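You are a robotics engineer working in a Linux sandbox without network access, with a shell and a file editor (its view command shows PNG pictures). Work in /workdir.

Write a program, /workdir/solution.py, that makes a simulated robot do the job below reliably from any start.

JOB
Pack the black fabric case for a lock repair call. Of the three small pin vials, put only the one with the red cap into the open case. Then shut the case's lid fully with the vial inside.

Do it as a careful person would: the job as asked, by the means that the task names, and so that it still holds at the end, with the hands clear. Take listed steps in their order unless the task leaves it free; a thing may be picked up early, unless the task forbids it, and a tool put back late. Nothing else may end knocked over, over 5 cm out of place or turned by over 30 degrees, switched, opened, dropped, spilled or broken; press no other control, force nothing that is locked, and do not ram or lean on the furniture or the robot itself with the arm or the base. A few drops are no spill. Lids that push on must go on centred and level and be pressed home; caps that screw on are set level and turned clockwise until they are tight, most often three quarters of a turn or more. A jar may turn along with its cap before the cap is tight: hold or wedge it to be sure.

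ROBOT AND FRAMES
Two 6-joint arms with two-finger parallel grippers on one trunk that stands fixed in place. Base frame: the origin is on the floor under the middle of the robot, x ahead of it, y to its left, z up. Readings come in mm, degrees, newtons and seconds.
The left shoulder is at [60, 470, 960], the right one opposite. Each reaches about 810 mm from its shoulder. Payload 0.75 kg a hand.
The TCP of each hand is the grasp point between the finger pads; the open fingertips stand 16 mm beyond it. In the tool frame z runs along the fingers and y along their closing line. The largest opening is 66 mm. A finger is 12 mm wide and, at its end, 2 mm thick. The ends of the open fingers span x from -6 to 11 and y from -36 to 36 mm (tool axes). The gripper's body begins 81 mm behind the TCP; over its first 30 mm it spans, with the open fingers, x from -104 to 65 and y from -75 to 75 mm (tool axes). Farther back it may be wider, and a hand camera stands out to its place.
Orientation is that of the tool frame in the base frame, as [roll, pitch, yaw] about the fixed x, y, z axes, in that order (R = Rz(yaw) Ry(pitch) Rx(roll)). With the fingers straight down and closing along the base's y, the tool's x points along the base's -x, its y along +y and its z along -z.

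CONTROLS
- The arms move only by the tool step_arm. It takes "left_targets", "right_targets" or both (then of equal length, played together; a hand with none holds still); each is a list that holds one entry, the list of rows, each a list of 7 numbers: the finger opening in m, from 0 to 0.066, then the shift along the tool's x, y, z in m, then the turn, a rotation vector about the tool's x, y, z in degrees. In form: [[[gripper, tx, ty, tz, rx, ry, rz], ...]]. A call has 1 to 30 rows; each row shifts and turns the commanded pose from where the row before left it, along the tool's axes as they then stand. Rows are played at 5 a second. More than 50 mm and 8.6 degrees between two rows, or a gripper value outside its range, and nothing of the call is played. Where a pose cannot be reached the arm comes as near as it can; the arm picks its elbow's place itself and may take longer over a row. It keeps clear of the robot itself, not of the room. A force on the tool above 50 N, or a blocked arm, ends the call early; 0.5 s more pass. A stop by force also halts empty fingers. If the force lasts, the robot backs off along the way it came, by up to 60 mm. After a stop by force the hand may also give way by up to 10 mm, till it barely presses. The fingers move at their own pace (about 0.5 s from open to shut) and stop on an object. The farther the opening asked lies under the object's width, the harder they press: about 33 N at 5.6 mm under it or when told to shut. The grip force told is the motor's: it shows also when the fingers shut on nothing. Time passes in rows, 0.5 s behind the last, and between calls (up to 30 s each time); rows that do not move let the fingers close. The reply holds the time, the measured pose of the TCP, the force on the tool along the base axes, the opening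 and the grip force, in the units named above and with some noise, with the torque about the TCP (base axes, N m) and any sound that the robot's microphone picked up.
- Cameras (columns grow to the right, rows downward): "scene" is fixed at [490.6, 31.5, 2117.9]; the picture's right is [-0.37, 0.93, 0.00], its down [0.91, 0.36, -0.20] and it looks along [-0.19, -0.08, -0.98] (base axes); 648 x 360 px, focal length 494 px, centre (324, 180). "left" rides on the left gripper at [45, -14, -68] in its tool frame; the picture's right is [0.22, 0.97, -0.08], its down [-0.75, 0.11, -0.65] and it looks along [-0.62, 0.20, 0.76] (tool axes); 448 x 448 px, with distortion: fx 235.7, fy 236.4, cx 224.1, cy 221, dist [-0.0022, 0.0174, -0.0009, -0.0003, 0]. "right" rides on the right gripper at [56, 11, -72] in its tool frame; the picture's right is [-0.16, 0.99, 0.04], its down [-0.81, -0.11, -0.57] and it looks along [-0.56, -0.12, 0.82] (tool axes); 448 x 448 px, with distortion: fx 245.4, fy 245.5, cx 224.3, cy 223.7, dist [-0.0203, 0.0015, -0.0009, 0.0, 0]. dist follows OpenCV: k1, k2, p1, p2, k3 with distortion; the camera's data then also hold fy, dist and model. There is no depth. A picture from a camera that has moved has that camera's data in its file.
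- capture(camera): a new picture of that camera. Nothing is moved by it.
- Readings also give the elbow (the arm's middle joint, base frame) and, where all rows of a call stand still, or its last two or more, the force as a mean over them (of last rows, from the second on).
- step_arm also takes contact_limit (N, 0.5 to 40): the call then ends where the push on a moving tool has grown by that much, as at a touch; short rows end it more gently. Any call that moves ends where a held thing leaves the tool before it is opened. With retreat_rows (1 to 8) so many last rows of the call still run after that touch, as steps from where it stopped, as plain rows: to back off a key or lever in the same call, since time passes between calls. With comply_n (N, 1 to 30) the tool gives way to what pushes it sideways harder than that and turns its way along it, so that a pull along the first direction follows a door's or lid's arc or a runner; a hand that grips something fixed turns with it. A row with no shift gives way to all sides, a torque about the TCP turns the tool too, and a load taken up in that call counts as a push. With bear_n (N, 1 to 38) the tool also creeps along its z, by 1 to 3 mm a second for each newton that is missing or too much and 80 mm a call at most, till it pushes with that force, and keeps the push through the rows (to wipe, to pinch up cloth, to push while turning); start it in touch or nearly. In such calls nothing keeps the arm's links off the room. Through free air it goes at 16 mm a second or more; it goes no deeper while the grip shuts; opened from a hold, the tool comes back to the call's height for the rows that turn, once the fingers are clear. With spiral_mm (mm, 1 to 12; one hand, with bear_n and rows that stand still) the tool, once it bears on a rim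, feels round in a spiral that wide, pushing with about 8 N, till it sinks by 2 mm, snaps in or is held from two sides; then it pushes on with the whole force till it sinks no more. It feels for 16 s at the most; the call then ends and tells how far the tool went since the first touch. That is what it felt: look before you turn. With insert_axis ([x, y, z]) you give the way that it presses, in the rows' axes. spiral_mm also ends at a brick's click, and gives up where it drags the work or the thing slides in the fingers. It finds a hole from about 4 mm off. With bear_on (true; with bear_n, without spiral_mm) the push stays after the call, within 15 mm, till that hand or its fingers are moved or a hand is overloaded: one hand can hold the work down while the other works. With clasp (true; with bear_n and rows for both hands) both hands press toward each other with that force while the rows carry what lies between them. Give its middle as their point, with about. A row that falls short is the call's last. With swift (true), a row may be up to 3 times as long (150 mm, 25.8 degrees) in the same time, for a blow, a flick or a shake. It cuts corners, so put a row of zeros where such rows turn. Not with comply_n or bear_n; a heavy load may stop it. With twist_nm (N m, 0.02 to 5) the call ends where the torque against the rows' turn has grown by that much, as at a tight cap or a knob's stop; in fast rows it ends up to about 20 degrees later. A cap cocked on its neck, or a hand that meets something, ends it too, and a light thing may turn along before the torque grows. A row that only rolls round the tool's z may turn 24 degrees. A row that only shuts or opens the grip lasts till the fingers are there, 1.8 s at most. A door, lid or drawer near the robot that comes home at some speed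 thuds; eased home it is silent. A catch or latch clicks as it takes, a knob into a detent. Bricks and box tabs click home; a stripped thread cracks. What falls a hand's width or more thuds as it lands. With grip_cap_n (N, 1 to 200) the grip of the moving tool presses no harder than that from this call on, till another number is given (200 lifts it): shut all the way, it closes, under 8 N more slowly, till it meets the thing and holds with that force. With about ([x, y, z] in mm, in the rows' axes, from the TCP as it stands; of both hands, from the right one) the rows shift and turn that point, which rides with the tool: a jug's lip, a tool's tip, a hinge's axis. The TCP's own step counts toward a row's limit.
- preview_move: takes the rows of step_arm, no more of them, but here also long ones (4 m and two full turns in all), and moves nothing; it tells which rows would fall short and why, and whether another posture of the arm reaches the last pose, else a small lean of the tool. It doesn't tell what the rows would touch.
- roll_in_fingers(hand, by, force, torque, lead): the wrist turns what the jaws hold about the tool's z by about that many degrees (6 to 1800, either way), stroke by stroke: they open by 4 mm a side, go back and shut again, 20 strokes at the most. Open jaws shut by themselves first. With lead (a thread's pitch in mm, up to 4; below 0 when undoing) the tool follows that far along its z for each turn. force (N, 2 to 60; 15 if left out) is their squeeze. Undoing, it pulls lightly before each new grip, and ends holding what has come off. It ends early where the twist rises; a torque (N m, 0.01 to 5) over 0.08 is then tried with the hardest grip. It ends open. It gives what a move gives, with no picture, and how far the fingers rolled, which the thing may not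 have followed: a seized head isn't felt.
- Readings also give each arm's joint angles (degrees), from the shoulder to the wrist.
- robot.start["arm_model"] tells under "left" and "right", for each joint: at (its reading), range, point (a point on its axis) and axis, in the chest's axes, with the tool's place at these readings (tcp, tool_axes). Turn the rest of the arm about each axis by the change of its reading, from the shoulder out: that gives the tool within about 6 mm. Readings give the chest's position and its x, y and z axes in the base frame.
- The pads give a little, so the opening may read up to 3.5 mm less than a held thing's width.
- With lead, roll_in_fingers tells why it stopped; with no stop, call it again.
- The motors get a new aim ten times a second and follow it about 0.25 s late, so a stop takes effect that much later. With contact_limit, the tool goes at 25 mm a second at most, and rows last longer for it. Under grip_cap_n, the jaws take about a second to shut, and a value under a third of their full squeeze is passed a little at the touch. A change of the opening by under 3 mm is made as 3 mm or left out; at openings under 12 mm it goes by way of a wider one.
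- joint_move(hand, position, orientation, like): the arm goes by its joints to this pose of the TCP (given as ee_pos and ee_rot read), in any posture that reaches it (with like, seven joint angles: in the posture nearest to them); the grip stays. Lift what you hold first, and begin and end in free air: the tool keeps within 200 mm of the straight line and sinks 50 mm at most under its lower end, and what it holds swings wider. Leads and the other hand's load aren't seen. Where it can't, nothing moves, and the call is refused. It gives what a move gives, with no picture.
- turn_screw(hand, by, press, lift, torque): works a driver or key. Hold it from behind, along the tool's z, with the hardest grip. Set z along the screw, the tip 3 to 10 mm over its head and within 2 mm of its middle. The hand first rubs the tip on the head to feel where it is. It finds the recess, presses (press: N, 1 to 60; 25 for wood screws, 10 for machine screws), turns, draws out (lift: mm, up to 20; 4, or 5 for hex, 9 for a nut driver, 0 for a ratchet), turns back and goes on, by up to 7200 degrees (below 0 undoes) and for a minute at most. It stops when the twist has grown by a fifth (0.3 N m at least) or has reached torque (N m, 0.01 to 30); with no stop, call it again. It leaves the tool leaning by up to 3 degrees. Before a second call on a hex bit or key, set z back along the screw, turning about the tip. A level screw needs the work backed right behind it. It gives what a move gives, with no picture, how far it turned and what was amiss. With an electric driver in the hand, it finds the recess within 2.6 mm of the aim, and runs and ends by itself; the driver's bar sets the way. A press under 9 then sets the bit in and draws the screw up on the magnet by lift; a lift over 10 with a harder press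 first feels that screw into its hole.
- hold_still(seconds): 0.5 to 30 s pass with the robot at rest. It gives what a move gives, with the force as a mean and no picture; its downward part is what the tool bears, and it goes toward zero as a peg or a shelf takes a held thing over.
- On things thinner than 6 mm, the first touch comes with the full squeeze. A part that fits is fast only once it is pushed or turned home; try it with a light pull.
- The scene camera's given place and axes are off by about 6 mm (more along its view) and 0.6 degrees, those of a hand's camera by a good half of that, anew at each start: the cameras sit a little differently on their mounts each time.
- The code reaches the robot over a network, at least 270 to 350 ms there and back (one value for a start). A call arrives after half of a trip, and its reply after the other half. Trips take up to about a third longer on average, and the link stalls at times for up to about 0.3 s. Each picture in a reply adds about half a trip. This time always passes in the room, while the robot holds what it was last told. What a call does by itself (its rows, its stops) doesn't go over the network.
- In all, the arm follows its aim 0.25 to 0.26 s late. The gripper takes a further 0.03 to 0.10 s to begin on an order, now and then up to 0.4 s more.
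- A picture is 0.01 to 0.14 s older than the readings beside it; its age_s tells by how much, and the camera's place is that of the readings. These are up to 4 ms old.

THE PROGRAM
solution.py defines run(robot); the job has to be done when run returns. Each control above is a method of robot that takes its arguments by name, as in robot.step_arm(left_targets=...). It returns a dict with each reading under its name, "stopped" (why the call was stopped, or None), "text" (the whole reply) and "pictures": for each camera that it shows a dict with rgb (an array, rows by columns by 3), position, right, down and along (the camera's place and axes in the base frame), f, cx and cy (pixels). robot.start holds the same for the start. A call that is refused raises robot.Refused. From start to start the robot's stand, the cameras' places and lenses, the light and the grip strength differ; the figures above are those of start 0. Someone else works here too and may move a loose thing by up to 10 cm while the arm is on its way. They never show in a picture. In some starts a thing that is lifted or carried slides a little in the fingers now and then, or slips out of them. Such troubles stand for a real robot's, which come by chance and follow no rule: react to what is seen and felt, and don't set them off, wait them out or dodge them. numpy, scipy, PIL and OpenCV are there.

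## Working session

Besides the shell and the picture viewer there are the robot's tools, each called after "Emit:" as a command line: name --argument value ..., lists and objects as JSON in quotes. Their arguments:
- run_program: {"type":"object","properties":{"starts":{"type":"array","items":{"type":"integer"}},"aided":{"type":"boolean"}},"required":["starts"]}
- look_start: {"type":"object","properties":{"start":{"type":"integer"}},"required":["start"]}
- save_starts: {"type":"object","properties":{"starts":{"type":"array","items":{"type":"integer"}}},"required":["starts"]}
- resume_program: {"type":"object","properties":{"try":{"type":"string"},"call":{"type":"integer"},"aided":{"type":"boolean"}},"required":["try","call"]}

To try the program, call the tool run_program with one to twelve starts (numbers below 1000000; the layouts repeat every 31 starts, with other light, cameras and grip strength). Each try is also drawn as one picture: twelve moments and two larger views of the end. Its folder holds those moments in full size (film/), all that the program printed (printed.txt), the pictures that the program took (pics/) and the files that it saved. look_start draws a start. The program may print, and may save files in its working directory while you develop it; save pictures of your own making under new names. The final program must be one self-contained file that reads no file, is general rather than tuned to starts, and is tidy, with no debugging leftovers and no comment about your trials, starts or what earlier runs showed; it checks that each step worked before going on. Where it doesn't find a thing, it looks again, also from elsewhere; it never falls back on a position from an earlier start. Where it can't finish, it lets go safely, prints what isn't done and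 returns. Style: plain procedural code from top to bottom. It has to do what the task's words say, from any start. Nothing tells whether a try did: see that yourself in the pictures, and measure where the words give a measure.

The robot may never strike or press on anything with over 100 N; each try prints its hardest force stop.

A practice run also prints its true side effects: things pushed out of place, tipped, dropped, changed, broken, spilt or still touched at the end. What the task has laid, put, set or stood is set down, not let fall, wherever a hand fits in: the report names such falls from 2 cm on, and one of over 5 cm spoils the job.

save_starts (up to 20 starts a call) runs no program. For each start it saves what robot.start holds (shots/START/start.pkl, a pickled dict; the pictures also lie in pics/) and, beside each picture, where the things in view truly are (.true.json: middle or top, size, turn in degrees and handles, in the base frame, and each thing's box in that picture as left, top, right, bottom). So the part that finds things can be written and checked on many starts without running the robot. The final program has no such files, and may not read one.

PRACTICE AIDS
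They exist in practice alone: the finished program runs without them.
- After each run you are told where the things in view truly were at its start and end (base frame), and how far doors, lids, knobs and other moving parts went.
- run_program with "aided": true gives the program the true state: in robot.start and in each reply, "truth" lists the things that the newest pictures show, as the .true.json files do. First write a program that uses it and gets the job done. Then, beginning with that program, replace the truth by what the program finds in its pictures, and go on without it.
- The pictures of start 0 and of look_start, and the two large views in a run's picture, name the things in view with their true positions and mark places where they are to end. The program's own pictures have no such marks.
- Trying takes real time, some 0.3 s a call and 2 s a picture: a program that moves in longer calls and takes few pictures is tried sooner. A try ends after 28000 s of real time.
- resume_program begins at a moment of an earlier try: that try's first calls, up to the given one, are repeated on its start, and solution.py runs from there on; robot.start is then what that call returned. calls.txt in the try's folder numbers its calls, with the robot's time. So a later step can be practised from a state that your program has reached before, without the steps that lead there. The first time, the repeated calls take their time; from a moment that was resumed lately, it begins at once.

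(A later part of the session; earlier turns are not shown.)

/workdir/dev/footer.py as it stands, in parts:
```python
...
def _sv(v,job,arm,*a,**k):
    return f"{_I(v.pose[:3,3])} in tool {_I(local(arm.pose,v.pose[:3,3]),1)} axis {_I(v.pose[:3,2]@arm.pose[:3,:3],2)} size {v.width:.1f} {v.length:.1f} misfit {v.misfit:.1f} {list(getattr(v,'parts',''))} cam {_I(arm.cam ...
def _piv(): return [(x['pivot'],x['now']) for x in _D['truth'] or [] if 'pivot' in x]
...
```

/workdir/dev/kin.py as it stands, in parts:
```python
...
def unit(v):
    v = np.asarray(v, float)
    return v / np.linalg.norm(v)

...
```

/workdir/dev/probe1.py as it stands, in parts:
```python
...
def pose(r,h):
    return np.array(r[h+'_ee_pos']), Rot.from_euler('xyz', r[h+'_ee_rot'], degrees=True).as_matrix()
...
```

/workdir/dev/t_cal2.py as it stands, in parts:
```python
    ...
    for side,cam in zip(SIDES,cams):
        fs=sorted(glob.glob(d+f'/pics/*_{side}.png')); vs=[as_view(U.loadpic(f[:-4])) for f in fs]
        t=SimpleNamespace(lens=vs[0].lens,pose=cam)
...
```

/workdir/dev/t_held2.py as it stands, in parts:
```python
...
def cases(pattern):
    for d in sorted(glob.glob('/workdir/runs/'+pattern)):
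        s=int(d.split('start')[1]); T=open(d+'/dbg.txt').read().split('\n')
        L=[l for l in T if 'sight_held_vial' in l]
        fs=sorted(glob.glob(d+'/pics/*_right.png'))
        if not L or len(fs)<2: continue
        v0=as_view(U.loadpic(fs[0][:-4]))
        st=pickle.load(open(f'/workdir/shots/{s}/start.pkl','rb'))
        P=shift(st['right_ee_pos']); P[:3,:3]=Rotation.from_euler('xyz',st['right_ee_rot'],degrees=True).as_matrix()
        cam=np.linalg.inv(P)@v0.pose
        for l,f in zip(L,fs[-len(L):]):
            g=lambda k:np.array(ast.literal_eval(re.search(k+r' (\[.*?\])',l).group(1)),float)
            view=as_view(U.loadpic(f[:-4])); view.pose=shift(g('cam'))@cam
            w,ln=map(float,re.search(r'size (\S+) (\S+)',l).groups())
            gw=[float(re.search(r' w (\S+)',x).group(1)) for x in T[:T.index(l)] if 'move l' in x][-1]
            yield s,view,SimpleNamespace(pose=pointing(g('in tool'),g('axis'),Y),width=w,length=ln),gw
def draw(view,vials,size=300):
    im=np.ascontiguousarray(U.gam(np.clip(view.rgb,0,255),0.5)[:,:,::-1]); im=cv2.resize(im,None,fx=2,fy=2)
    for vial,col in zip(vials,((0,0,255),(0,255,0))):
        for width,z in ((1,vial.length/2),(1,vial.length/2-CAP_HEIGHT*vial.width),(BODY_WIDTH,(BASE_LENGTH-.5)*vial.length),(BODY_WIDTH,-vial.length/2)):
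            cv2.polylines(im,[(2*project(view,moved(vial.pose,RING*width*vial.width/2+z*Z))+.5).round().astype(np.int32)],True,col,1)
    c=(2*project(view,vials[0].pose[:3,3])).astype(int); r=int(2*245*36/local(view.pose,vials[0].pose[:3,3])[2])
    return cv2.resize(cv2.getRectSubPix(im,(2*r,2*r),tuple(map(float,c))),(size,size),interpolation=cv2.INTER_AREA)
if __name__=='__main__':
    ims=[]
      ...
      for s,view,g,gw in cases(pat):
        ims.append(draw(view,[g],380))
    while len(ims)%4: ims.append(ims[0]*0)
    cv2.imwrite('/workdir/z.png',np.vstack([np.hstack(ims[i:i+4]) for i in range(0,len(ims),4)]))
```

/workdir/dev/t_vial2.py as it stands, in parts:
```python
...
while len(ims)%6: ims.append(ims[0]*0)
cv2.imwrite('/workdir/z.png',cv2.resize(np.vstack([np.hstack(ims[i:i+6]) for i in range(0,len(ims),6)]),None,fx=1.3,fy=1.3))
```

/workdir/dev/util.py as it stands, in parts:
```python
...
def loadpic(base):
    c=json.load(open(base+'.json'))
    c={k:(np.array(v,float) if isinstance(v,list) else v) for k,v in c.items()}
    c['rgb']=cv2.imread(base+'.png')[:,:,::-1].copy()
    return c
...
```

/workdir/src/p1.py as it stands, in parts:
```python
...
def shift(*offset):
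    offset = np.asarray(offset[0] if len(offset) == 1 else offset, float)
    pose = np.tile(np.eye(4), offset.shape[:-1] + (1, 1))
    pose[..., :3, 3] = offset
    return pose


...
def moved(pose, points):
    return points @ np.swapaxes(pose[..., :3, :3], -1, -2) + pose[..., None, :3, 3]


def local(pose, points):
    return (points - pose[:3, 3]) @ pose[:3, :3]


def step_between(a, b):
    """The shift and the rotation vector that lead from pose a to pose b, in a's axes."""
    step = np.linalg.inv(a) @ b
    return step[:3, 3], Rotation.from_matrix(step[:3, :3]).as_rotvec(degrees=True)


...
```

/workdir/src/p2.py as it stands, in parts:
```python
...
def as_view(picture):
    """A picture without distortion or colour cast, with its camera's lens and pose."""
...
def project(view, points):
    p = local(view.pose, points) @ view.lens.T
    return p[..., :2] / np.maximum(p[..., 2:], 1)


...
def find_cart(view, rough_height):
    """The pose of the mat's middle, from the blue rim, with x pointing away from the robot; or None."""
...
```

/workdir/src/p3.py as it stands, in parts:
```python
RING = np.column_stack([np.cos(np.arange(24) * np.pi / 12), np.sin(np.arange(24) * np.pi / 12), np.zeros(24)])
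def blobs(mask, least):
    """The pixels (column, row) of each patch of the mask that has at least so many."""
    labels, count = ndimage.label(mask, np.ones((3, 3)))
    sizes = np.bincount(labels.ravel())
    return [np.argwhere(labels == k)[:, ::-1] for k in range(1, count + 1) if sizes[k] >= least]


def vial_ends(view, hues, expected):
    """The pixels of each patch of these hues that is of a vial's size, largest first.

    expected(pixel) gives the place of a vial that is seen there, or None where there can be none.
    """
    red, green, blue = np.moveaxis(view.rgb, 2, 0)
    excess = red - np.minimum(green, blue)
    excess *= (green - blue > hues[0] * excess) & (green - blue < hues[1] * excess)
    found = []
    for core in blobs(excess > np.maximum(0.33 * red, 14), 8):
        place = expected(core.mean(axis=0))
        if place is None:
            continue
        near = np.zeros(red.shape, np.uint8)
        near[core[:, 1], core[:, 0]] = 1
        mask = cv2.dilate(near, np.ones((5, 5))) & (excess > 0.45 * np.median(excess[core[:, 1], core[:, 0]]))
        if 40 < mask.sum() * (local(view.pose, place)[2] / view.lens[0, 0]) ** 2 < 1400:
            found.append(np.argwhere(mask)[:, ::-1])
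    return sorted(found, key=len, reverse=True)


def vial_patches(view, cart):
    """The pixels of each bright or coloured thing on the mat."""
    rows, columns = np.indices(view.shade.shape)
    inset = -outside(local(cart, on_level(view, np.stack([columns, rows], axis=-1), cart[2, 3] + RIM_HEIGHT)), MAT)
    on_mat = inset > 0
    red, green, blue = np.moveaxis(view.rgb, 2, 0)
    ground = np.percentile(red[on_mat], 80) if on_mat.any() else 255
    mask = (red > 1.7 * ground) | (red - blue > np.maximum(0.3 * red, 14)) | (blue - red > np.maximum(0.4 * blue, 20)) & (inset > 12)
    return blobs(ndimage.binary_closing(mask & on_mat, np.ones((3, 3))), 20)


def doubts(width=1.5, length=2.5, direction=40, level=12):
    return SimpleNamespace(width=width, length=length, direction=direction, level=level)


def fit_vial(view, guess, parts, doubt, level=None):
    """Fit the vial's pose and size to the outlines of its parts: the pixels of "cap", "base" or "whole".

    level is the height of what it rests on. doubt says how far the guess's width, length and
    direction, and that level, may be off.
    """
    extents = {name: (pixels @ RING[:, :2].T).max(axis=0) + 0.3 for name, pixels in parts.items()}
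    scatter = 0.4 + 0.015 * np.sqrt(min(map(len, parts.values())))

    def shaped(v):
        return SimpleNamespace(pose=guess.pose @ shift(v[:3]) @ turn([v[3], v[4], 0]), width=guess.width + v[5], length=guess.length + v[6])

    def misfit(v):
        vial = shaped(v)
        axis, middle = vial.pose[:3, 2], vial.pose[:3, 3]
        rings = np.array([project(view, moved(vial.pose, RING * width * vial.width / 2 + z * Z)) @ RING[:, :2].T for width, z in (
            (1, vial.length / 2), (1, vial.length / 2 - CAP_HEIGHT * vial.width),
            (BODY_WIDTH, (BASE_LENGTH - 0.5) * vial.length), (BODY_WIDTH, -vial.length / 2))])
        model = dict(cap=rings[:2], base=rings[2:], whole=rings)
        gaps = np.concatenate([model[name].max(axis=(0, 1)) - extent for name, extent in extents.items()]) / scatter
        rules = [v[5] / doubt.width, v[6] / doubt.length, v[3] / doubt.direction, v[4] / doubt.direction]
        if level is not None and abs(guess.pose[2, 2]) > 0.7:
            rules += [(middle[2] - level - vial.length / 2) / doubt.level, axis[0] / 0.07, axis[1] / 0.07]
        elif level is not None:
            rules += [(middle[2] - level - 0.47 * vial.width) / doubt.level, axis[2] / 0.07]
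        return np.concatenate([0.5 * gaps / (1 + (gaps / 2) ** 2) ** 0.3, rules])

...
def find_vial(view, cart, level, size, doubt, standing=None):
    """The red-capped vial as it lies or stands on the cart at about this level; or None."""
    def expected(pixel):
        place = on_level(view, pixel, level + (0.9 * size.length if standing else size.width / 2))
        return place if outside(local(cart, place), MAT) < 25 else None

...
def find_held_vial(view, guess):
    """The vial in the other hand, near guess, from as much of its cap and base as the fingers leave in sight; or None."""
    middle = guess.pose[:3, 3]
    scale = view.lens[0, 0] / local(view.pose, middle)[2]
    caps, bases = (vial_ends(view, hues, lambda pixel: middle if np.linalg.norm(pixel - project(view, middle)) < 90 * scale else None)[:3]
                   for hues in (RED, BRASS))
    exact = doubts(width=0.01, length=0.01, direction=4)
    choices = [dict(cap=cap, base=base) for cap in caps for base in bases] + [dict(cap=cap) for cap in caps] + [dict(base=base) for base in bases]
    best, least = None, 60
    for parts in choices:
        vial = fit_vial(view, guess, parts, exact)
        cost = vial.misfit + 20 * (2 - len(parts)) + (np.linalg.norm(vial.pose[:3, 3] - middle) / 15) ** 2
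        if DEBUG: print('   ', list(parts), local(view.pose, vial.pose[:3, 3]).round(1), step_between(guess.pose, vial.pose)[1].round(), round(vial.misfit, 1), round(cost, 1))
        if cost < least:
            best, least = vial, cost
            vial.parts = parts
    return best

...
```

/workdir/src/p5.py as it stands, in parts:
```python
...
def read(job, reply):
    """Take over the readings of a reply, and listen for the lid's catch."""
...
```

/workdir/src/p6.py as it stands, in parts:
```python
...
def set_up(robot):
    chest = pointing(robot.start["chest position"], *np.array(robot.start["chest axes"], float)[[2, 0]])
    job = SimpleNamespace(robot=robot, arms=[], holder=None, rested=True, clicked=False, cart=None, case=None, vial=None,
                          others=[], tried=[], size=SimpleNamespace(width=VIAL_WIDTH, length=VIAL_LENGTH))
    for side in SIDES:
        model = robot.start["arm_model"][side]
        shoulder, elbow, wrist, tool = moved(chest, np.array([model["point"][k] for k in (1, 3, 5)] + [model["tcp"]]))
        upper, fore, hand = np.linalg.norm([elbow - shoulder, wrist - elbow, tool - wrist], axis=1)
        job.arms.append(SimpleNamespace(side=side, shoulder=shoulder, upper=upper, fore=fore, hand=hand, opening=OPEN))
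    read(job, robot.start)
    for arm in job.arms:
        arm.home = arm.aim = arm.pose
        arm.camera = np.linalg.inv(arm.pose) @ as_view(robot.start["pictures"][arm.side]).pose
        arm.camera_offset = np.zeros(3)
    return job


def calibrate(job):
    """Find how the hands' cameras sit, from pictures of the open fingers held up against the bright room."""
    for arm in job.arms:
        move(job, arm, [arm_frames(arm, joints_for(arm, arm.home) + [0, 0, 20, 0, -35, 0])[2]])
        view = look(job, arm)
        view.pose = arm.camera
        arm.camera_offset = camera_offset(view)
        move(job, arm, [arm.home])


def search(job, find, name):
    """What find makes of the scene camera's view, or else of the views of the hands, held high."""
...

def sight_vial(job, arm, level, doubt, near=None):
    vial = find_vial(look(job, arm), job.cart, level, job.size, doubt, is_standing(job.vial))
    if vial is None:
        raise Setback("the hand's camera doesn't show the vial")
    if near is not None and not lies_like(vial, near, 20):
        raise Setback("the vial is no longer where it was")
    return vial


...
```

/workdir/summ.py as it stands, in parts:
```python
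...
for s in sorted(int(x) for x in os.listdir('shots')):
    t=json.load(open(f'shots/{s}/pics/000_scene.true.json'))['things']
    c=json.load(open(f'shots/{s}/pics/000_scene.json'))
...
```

View /workdir/z.png

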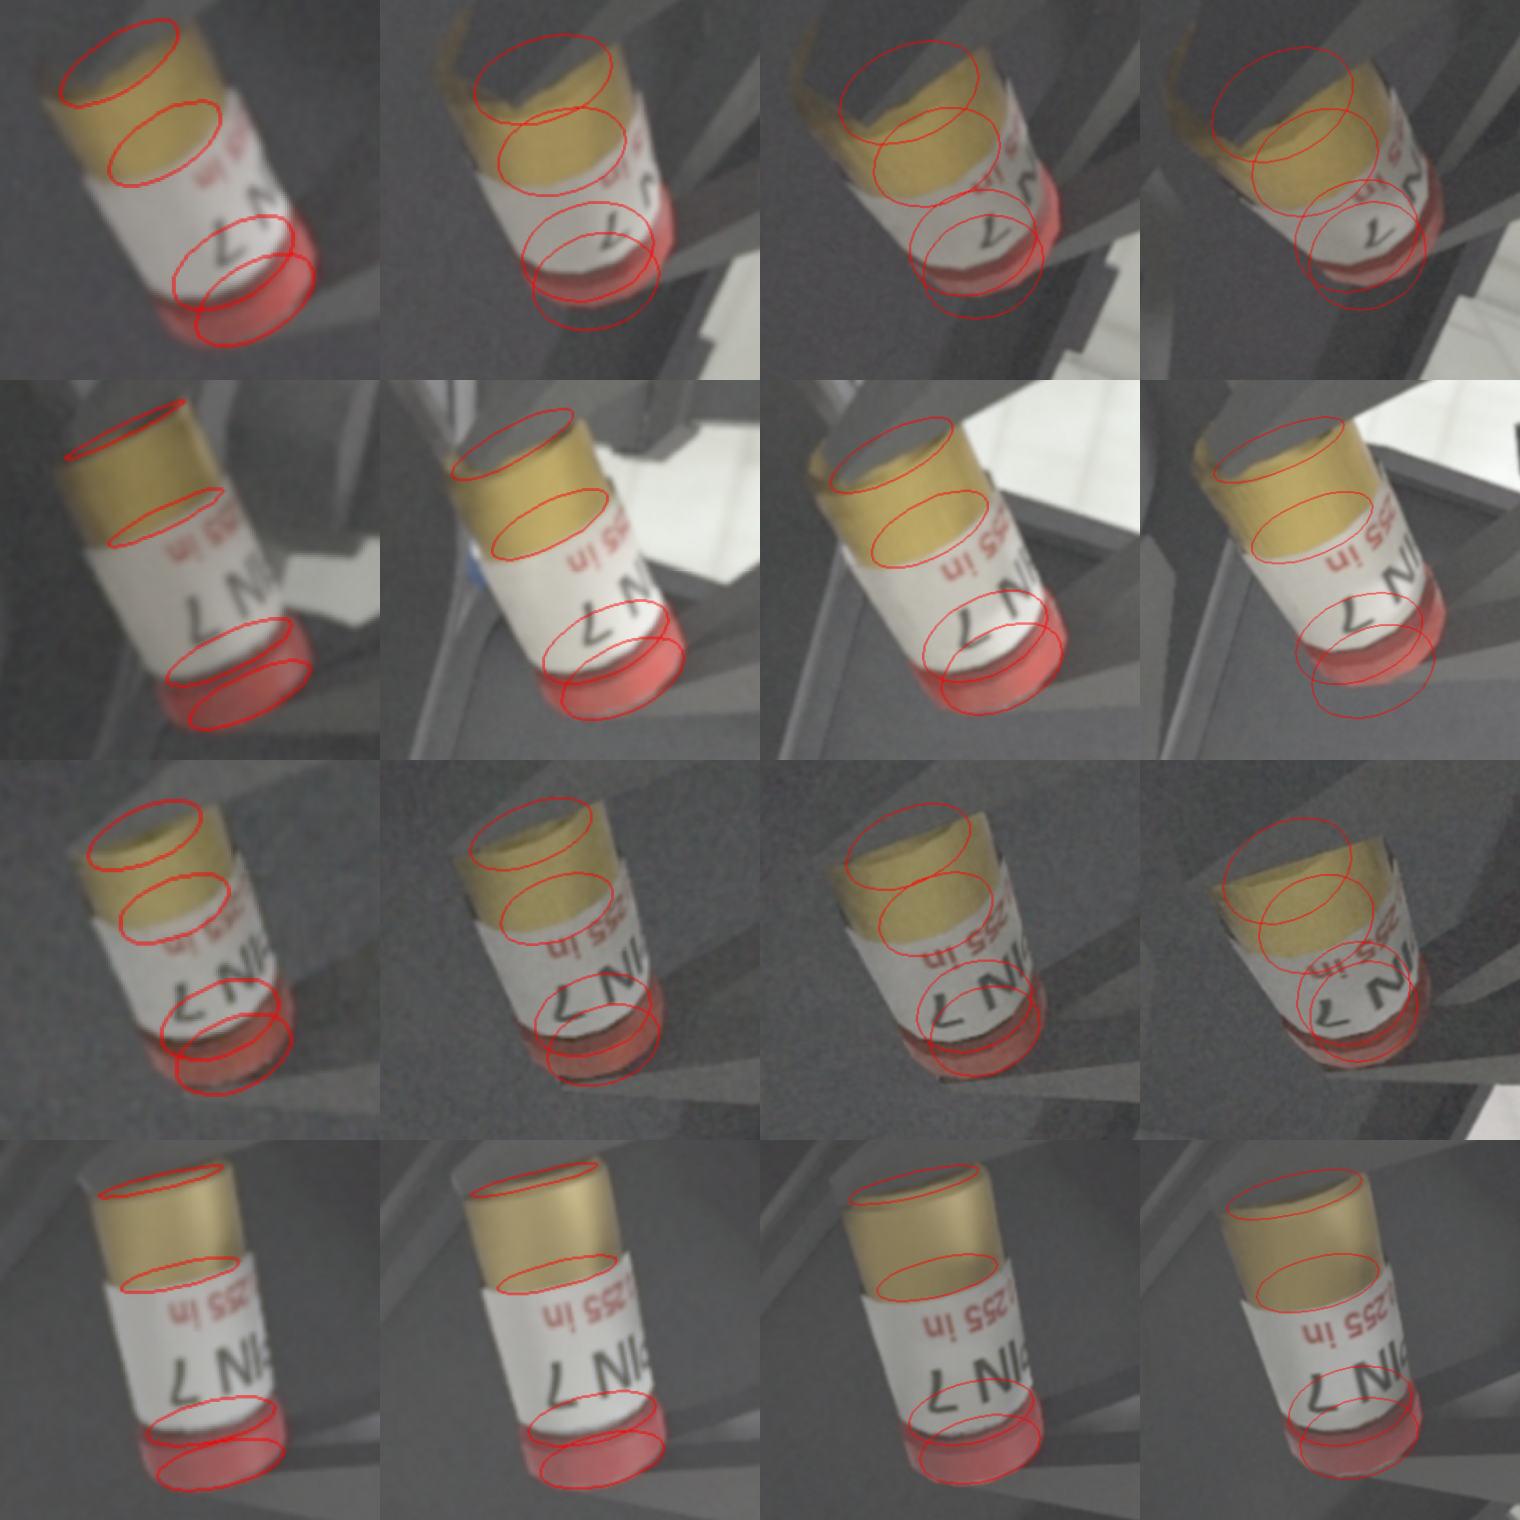

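```bash
cd /workdir && cp src/p3.py /tmp/p3_old.py && cp src/p3.py dev/p3_old.py && python3 - <<'EOF'
p=open('src/p3.py').read()
old=p[p.index("    red, green, blue = np.moveaxis(view.rgb, 2, 0)\n    excess"):p.index("def vial_patches")]
new='''    red, green, blue = np.moveaxis(cv2.GaussianBlur(view.rgb, (0, 0), 0.6), 2, 0)
    excess = red - np.minimum(green, blue)
    excess *= (green - blue > hues[0] * excess) & (green - blue < hues[1] * excess)
    tinted = (excess > np.maximum(0.2 * red, 5)) & (excess > 0.45 * cv2.dilate(excess, np.ones((5, 5))))
    vivid = excess > np.maximum(0.33 * red, 14)
    found = []
    for pixels in blobs(tinted, 8):
        place = expected(pixels.mean(axis=0)) if vivid[pixels[:, 1], pixels[:, 0]].sum() >= 8 else None
        if place is not None and 40 < len(pixels) * (local(view.pose, place)[2] / view.lens[0, 0]) ** 2 < 1400:
            found.append(pixels)
    return sorted(found, key=len, reverse=True)


'''
p=p.replace(old,new)
old=p[p.index("        rings = np.array([project"):p.index("        rules = [v[5]")]
new='''        rings = np.array([project(view, moved(vial.pose, RING * width * vial.width / 2 + z * Z)) @ RING[:, :2].T for width, z in (
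            (1, vial.length / 2), (1, vial.length / 2 - CAP_HEIGHT * vial.width),
            (BODY_WIDTH, (BASE_LENGTH - 0.5) * vial.length), (BODY_WIDTH, -vial.length / 2))])
        model = dict(cap=rings[:2], base=rings[2:], whole=rings)
        gaps = np.concatenate([np.clip(extent, model[name][:, shown].max(axis=(0, 1)), model[name].max(axis=(0, 1))) - extent
                               for name, extent in extents.items()]) / scatter
'''
p=p.replace(old,new)
p=p.replace('''parts.values())))

''','''parts.values())))
    shown = RING @ unit(local(guess.pose, view.pose[:3, 3]) * [1, 1, 0]) > (0 if level is None else -2)

''')
p=p.replace('''    level is the height of what it rests on. doubt says how far the guess's width, length and
    direction, and that level, may be off.''','''    level is the height of what it rests on; without one it is held, and fingers may hide its end faces.
    doubt says how far the guess's width, length and direction, and that level, may be off.''')
p=p.replace("direction=4)","direction=7)")
open('src/p3.py','w').write(p)
EOF
cat >> dev/t_held2.py <<'EOF'
EOF
python3 - <<'EOF'
p=open('/workdir/dev/t_held2.py').read()
p=p.replace("        ims.append(draw(view,[g],380))","""        g2=SimpleNamespace(pose=g.pose,width=g.width,length=g.length)
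        if gw>30: k=(gw+.8)/g.length; g2.length*=k; g2.width*=k
        v=find_held_vial(view,g2)
        print(s,g.pose[:3,3].round(1),'->',None if v is None else (v.pose[:3,3].round(1).tolist(),step_between(g.pose,v.pose)[1].round().tolist(),round(v.misfit,1),list(v.parts),round(v.width,1),round(v.length,1)))
        ims.append(draw(view,[v or g],300))""")
p=p.replace("%4","%6").replace("i+4","i+6").replace("len(ims),4)","len(ims),6)")
open('/workdir/dev/t_held2.py','w').write(p)
EOF
python3 dev/t_held2.py 020_start22 020_start30 020_start27 020_start3 020_start25 | sed 's/np.float64//g'
```

```text
22 [ 18.3 -18.8 133.5] -> ([23.8, -16.7, 112.2], [13.0, -4.0, 0.0], (9.6), ['cap', 'base'], (22.9), (43.7))
22 [-4.  12.2 50.8] -> ([9.4, 11.8, 32.5], [15.0, 5.0, 0.0], (8.8), ['cap', 'base'], (22.9), (43.7))
22 [-0.1  0.7 21.9] -> ([13.5, 2.4, 7.3], [13.0, 4.0, -0.0], (12.4), ['cap', 'base'], (22.9), (43.7))
22 [ 2.3 -4.7  5.5] -> ([15.7, -1.2, -6.5], [12.0, 2.0, 0.0], (17.1), ['cap', 'base'], (22.9), (43.7))
22 [ 14.9 -19.4 115.1] -> ([16.0, -19.4, 111.4], [8.0, -1.0, -0.0], (9.2), ['cap', 'base'], (22.9), (43.7))
22 [ 4.3  6.4 55.3] -> ([6.1, 6.0, 52.0], [8.0, -0.0, -0.0], (10.2), ['cap', 'base'], (22.9), (43.7))
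22 [-2.9  1.  29.9] -> ([3.9, 1.0, 21.1], [9.0, -0.0, -0.0], (12.1), ['cap', 'base'], (22.9), (43.7))
22 [ 2.1 -2.7  1.5] -> ([8.9, -0.9, -1.7], [15.0, 3.0, 0.0], (16.7), ['cap', 'base'], (22.9), (43.7))
30 [-16.2  -9.1 122.8] -> ([-9.3, -8.0, 109.8], [11.0, -2.0, 0.0], (12.8), ['cap', 'base'], (21.6), (42.7))
30 [ 6.6  3.3 47.6] -> ([12.1, 3.4, 38.8], [11.0, -2.0, -0.0], (17.2), ['cap', 'base'], (21.6), (42.7))
30 [ 5.3  0.  28.5] -> ([11.8, 0.6, 17.5], [7.0, -2.0, -0.0], (18.7), ['cap', 'base'], (21.6), (42.7))
30 [-0.4 -0.4  6.6] -> ([14.9, 4.4, -7.6], [-3.0, -9.0, 0.0], (3.7), ['cap'], (21.6), (42.7))
27 [-4.8  3.2 89.8] -> ([-3.7, 3.1, 88.9], [7.0, -1.0, -0.0], (5.7), ['cap', 'base'], (21.5), (44.0))
27 [ 4.2 -1.1 57.3] -> ([5.1, -1.1, 56.1], [6.0, -2.0, 0.0], (6.9), ['cap', 'base'], (21.5), (44.0))
27 [ 6.3  0.2 26.3] -> ([7.0, 0.4, 24.9], [6.0, -1.0, 0.0], (9.6), ['cap', 'base'], (21.5), (44.0))
27 [4.5 0.5 5. ] -> ([5.1, 0.6, 4.6], [5.0, -1.0, 0.0], (9.4), ['cap', 'base'], (21.5), (44.0))
3 [  8.2   2.9 111.7] -> ([12.9, 1.9, 97.3], [2.0, -1.0, -0.0], (3.0), ['base'], (22.6), (40.3))
3 [12.6 -2.3 54.5] -> ([17.9, -2.2, 43.1], [-0.0, 2.0, 0.0], (4.5), ['base'], (22.6), (40.3))
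3 [ 8.7  1.5 29.4] -> ([15.0, 0.8, 19.1], [-2.0, 2.0, 0.0], (5.1), ['base'], (22.6), (40.3))
3 [12.1  0.   6.5] -> ([17.4, -0.7, -0.1], [-3.0, -1.0, 0.0], (6.5), ['base'], (22.6), (40.3))
25 [ 9.5  8.7 85.2] -> ([12.7, 8.5, 78.1], [3.0, 1.0, 0.0], (1.1), ['base'], (23.5), (41.2))
25 [12.2 -0.1 64.5] -> ([15.3, 0.3, 58.5], [3.0, 2.0, -0.0], (1.2), ['base'], (23.5), (41.2))
25 [ 8.9  0.8 36.3] -> ([14.6, 0.8, 26.6], [3.0, 0.0, 0.0], (1.9), ['base'], (23.5), (41.2))
25 [12.8 -0.6 12.4] -> ([17.5, 0.5, 6.4], [5.0, 2.0, 0.0], (3.2), ['base'], (23.5), (41.2))
```

View /workdir/z.png

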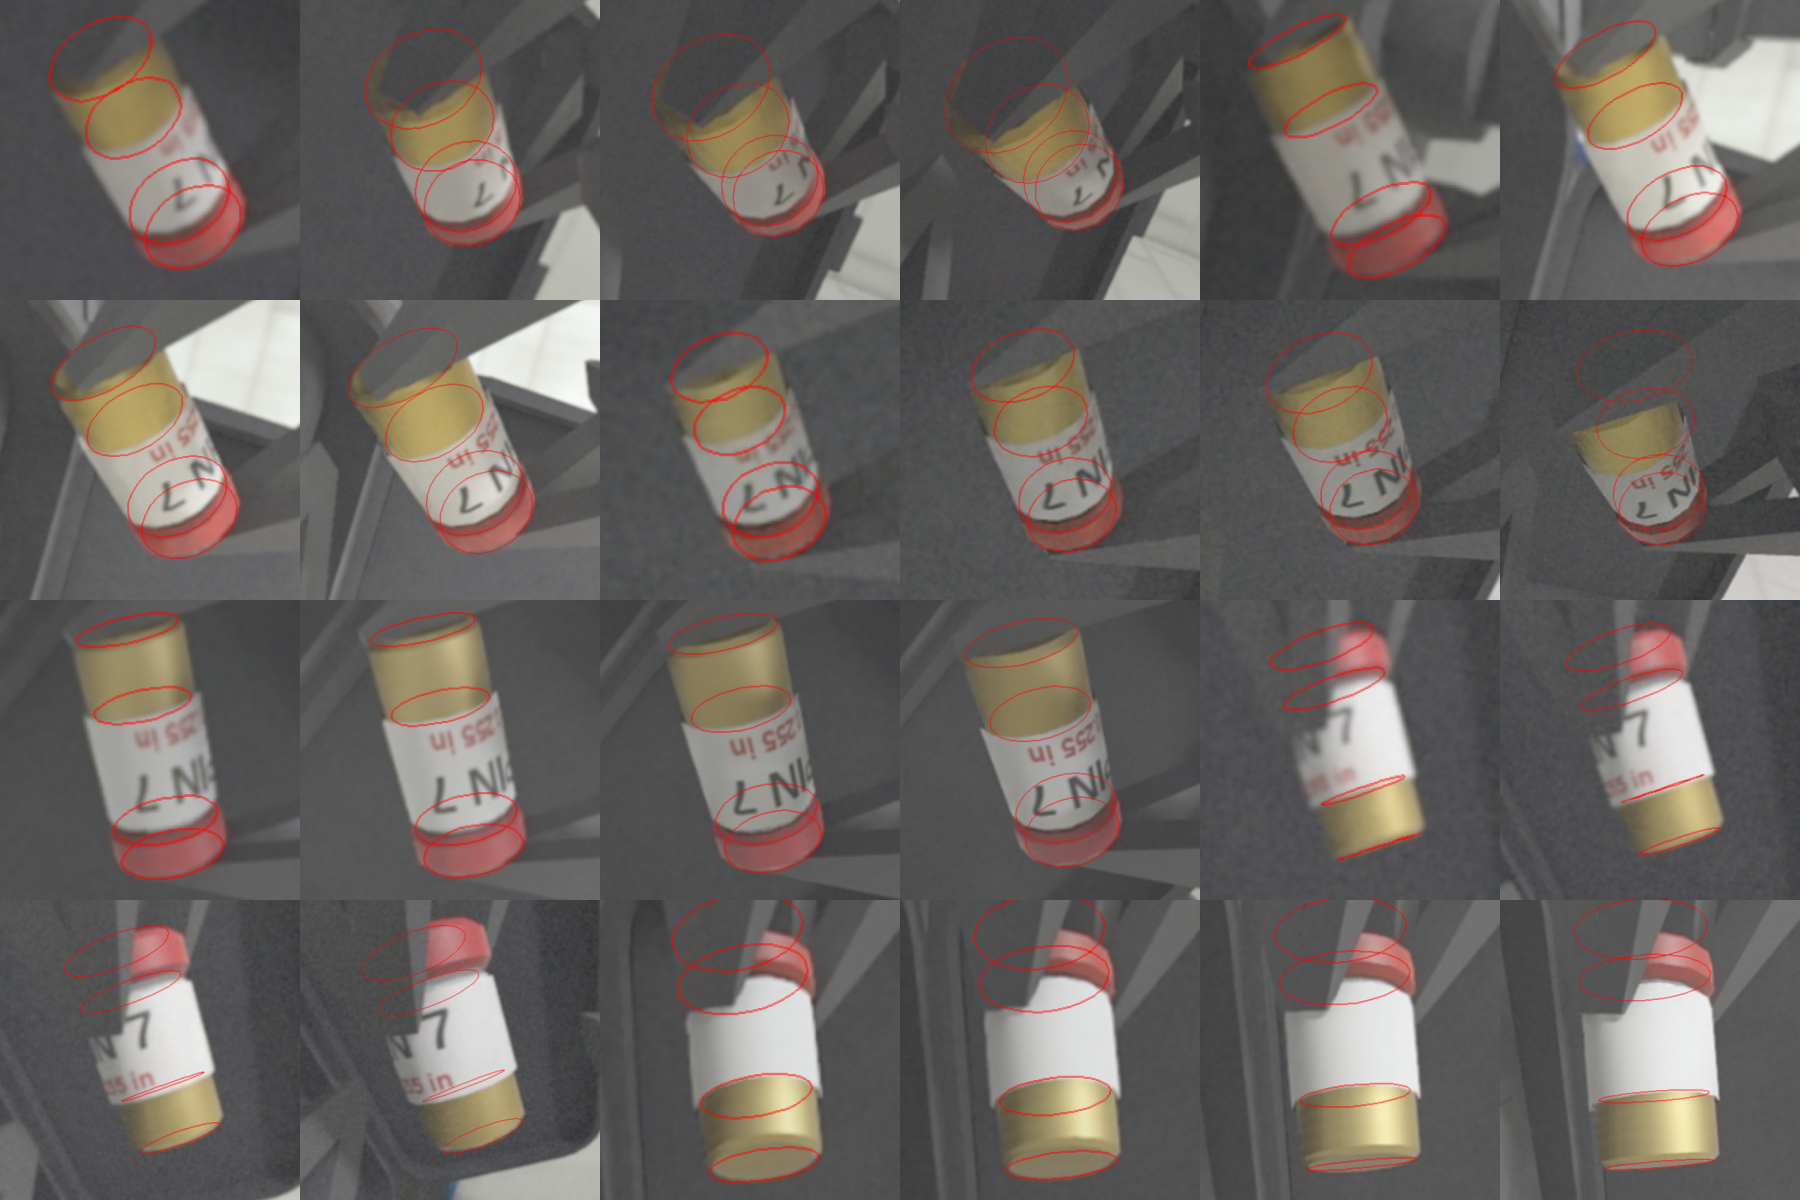

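```bash
cd /workdir && cat > dev/t_size.py <<'EOF'
exec(open('/workdir/dev/t_held2.py').read().split("if __name__")[0])
def picks(pattern):
    for d in sorted(glob.glob('/workdir/runs/'+pattern)):
        s=int(d.split('start')[1]); T=open(d+'/dbg.txt').read().split('\n')
        L=[l for l in T if 'sight_vial' in l]; side='right' if s%31==18 else 'left'
        fs=sorted(glob.glob(d+f'/pics/*_{side}.png'))[1+any('calibrate' in l for l in T):]
        cart=find_cart(as_view(U.loadpic(d+'/pics/000_scene')),960)
        st=pickle.load(open(f'/workdir/shots/{s}/start.pkl','rb')) if s<40 else None
        if st is None: continue
        P=shift(st[side+'_ee_pos']); P[:3,:3]=Rotation.from_euler('xyz',st[side+'_ee_rot'],degrees=True).as_matrix()
        cam=np.linalg.inv(P)@as_view(st['pictures'][side]).pose
        for l,f in zip(L,fs):
            g=lambda k:np.array(ast.literal_eval(re.search(k+r' (\[.*?\])',l).group(1)),float)
            view=as_view(U.loadpic(f[:-4])); tool=view.pose@np.linalg.inv(cam); view.pose=tool@shift(g('cam'))@cam
            w,ln=map(float,re.search(r'size (\S+) (\S+)',l).groups()); true=g(r'true \[.*?\]'); standing='tilt 0' in l
            gw=[float(re.search(r' w (\S+)',x).group(1)) for x in T[T.index(l):] if 'move '+side[0] in x]; gw=[x for x in gw if x<60][0]
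            yield s,view,tool,cart,g('sight_vial')[2]-(ln/2 if standing else .47*w),standing,(w,ln),true,gw,g('in tool')
if __name__=='__main__':
  ims=[]
  for pat in sys.argv[1:]:
    for s,view,tool,cart,level,standing,old,true,gw,it in picks(pat):
        if it[2]>30 and not standing: continue
        v=find_vial(view,cart,level,SimpleNamespace(width=VIAL_WIDTH,length=VIAL_LENGTH),doubts(level=1.5),standing)
        print(s,'S' if standing else 'L',old,f'-> {v.width:.1f} {v.length:.1f} scaled w {v.width*true[1]/v.length:.1f} true',true,gw,f'misfit {v.misfit:.1f}',it,local(tool,v.pose[:3,3]).round(1))
        ims.append(draw(view,[v],260))
  while len(ims)%7: ims.append(ims[0]*0)
  cv2.imwrite('/workdir/z.png',np.vstack([np.hstack(ims[i:i+7]) for i in range(0,len(ims),7)]))
EOF
python3 dev/t_size.py '018_*' '020_*'
```

```text
16 L (20.4, 37.4) -> 21.1 37.8 scaled w 21.2 true [22. 38.] 38.1 misfit 7.8 [ 7.4 -1.1  8.6] [ 7.3 -1.7  8.9]
17 L (20.1, 39.8) -> 20.7 39.7 scaled w 21.4 true [22. 41.] 42.3 misfit 5.5 [ 7.  -4.   8.5] [ 7.2 -4.2  8.7]
17 L (20.3, 40.0) -> 21.0 40.4 scaled w 21.3 true [22. 41.] 42.3 misfit 6.5 [ 3.9 -0.3  8.3] [ 3.6 -0.3  9.4]
21 L (21.8, 41.9) -> 22.3 41.6 scaled w 22.5 true [23. 42.] 40.9 misfit 6.5 [ 6.  -0.5  6.9] [ 6.1 -1.2  6.7]
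22 L (22.7, 43.5) -> 23.1 43.0 scaled w 23.7 true [24. 44.] 42.9 misfit 4.8 [ 3.7 -1.1  6. ] [ 4.5 -1.   4.9]
23 L (20.4, 38.4) -> 21.2 38.5 scaled w 21.4 true [22. 39.] 37.6 misfit 7.2 [ 9.7 -2.4  8.5] [ 9.3 -2.5  8.9]
23 L (19.3, 36.1) -> 20.3 36.7 scaled w 21.6 true [22. 39.] 37.6 misfit 9.9 [5.4 3.  9.7] [ 4.6  3.4 10.9]
17 L (20.2, 39.9) -> 20.9 40.2 scaled w 21.3 true [22. 41.] 42.3 misfit 5.8 [ 6.6 -3.3  8.4] [ 6.4 -3.2  9.4]
18 L (22.3, 41.1) -> 22.7 41.2 scaled w 23.7 true [24. 43.] 42.8 misfit 5.2 [1.8 1.1 6.2] [2.2 1.9 5.9]
2 L (21.5, 41.2) -> 22.4 41.0 scaled w 23.5 true [23. 43.] 42.1 misfit 6.5 [11.  -1.1  6.9] [11.1 -1.2  6.8]
2 L (21.6, 41.2) -> 22.4 41.2 scaled w 23.4 true [23. 43.] 42.1 misfit 6.6 [ 7.8 -0.5  7.4] [ 7.8 -0.5  7.3]
2 L (20.9, 40.4) -> 22.0 40.0 scaled w 23.6 true [23. 43.] 42.7 misfit 5.2 [ 7.8 -7.   7.5] [ 7.9 -6.6  7. ]
2 L (20.5, 39.7) -> 21.6 39.8 scaled w 23.3 true [23. 43.] 42.7 misfit 7.1 [4.4 0.7 7.9] [4.1 1.  7.8]
22 L (22.5, 43.0) -> 23.1 42.9 scaled w 23.7 true [24. 44.] 42.9 misfit 4.9 [3.3 0.7 6.3] [3.6 0.2 6.1]
25 S (23.8, 41.4) -> 23.9 41.4 scaled w 22.0 true [25. 38.] 22.8 misfit 2.1 [ 6.7  4.8 86.1] [ 7.   4.4 85.9]
25 S (23.5, 41.3) -> 23.5 41.3 scaled w 21.6 true [25. 38.] 22.8 misfit 1.6 [ 0.4 -0.7 53.3] [ 0.6 -0.9 53.4]
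25 S (23.0, 40.6) -> 23.2 40.7 scaled w 21.6 true [25. 38.] 22.8 misfit 5.5 [ 3.5  0.7 -3.2] [ 4.  -0.  -3.2]
25 S (23.5, 41.2) -> 23.6 41.3 scaled w 21.8 true [25. 38.] 22.8 misfit 3.3 [ 0.6 -0.6 18. ] [ 0.9 -0.9 18.3]
25 S (23.5, 41.2) -> 23.6 41.3 scaled w 21.8 true [25. 38.] 22.8 misfit 3.4 [ 0.6 -0.6 18. ] [ 0.9 -0.9 18.3]
27 L (20.9, 42.7) -> 21.5 42.6 scaled w 22.2 true [22. 44.] 43.2 misfit 6.2 [4.4 1.7 7.4] [4.8 1.4 7.1]
3 S (23.4, 41.2) -> 23.6 41.3 scaled w 21.7 true [24. 38.] 22.1 misfit 2.1 [  8.2 -28.6  89.6] [  8.6 -29.1  89.5]
3 S (23.2, 41.1) -> 23.2 41.1 scaled w 21.5 true [24. 38.] 22.1 misfit 2.5 [ 3.6 -2.7 57. ] [ 4.  -3.  56.6]
3 S (22.4, 39.4) -> 22.6 39.6 scaled w 21.7 true [24. 38.] 22.1 misfit 3.9 [ 8.3  2.9 -1.2] [ 8.2  2.9 -1.4]
3 S (22.6, 40.3) -> 22.7 40.4 scaled w 21.4 true [24. 38.] 22.1 misfit 3.6 [ 1.3  0.4 19.4] [ 1.7  0.5 19. ]
3 S (22.6, 40.3) -> 22.7 40.4 scaled w 21.4 true [24. 38.] 22.1 misfit 3.7 [ 1.4  0.4 19.4] [ 1.7  0.5 19. ]
30 L (21.1, 41.8) -> 21.7 41.9 scaled w 22.3 true [22. 43.] 42.1 misfit 5.4 [ 6.8 -0.1  7.4] [ 6.9 -0.3  7.4]
```

View /workdir/z.png

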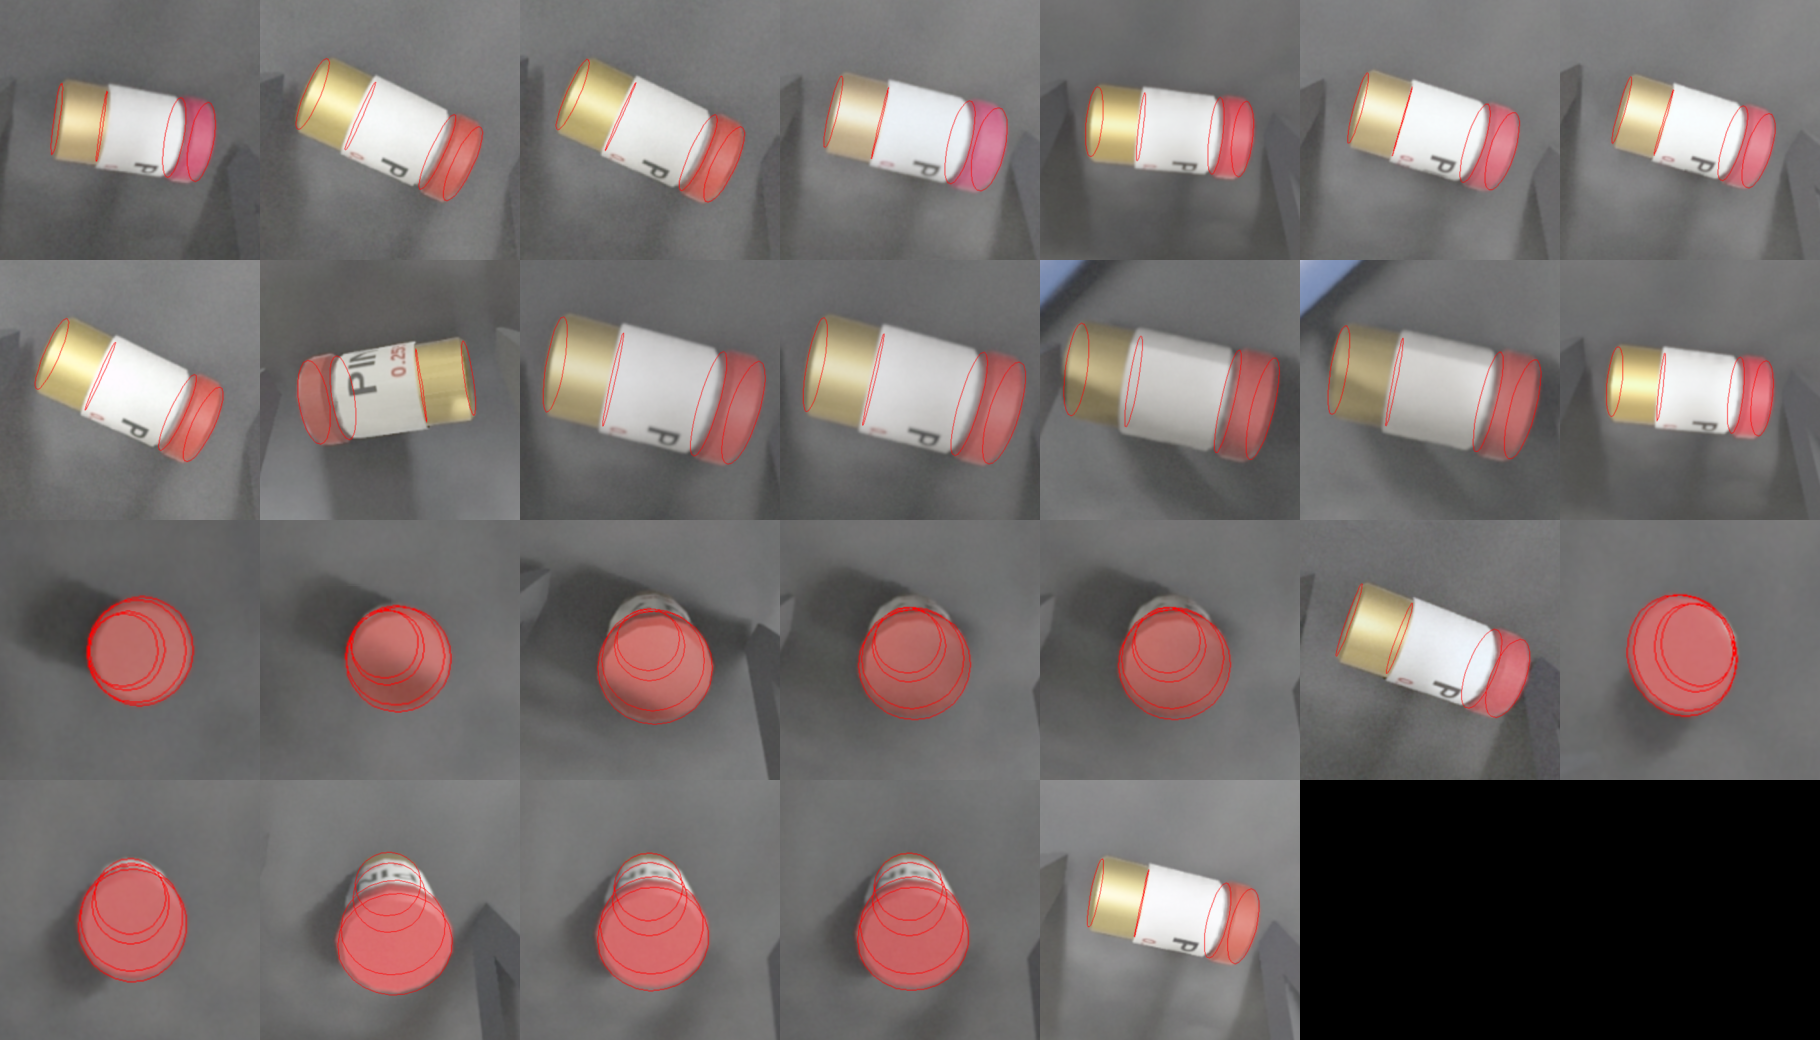

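```bash
cd /workdir && cat > dev/t_shape.py <<'EOF'
exec(open('/workdir/dev/t_size.py').read().split("if __name__=='__main__':\n  ims")[0])
P=[p for pat in ('018_*','020_*') for p in picks(pat) if p[-1][2]<30 and not p[5]]
TR={p[0]:p[7] for pat in ('018_*','020_*') for p in picks(pat)}
H=[]
for s,view,g,gw in [h for pat in ('018_*','020_*') for h in cases(pat)]:
    g.width,g.length=TR[s]; v=find_held_vial(view,g); H.append((s,view,g,v.parts))
for BODY_WIDTH,CAP_HEIGHT,BASE_LENGTH in [(b,.35,.3) for b in (.86,.9,.93,.96,.99)]+[(.94,c,.3) for c in (.22,.26,.3)]+[(.94,.28,l) for l in (.25,.27,.33)]:
    vs=[find_vial(p[1],p[3],p[4],SimpleNamespace(width=VIAL_WIDTH,length=VIAL_LENGTH),doubts(level=1.5),False) for p in P[::2]]
    hs=[fit_vial(view,g,parts,doubts(width=.01,length=.01,direction=7)) for s,view,g,parts in H]
    tl=[step_between(h[2].pose,v.pose)[1][0] for h,v in zip(H,hs) if len(h[3])==2]
    print(BODY_WIDTH,CAP_HEIGHT,BASE_LENGTH,'pick %.2f'%np.mean([v.misfit for v in vs]),'size',np.mean([np.divide([v.width,v.length],p[7]) for v,p in zip(vs,P[::2])],axis=0).round(3),'held %.2f'%np.mean([v.misfit for v in hs]),'tilt %.1f %.1f'%(np.mean(tl),np.std(tl)),flush=True)
EOF
sed -i 's/        st=pickle.load(open(f.\/workdir\/shots\/{s}\/start.pkl.,.rb.))$/        st=pickle.load(open(f"\/workdir\/shots\/{s}\/start.pkl","rb"))/' dev/t_held2.py; python3 dev/t_shape.py
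```

```text
0.86 0.35 0.3 pick 6.76 size [0.955 0.964] held 7.66 tilt 6.6 3.9
0.9 0.35 0.3 pick 6.32 size [0.952 0.959] held 7.44 tilt 4.8 3.6
0.93 0.35 0.3 pick 6.40 size [0.949 0.955] held 7.68 tilt 3.5 3.5
0.96 0.35 0.3 pick 6.87 size [0.947 0.951] held 8.32 tilt 2.2 3.6
0.99 0.35 0.3 pick 7.67 size [0.945 0.947] held 9.33 tilt 0.8 3.8
0.94 0.22 0.3 pick 8.10 size [1.006 0.918] held 11.59 tilt 5.1 3.8
0.94 0.26 0.3 pick 6.66 size [0.988 0.927] held 10.14 tilt 4.5 3.5
0.94 0.3 0.3 pick 5.91 size [0.97  0.939] held 8.90 tilt 3.9 3.3
0.94 0.28 0.25 pick 6.17 size [0.979 0.933] held 8.01 tilt 9.6 2.2
0.94 0.28 0.27 pick 6.17 size [0.979 0.933] held 8.23 tilt 7.6 2.4
0.94 0.28 0.33 pick 6.17 size [0.979 0.933] held 11.59 tilt 1.5 4.3
```

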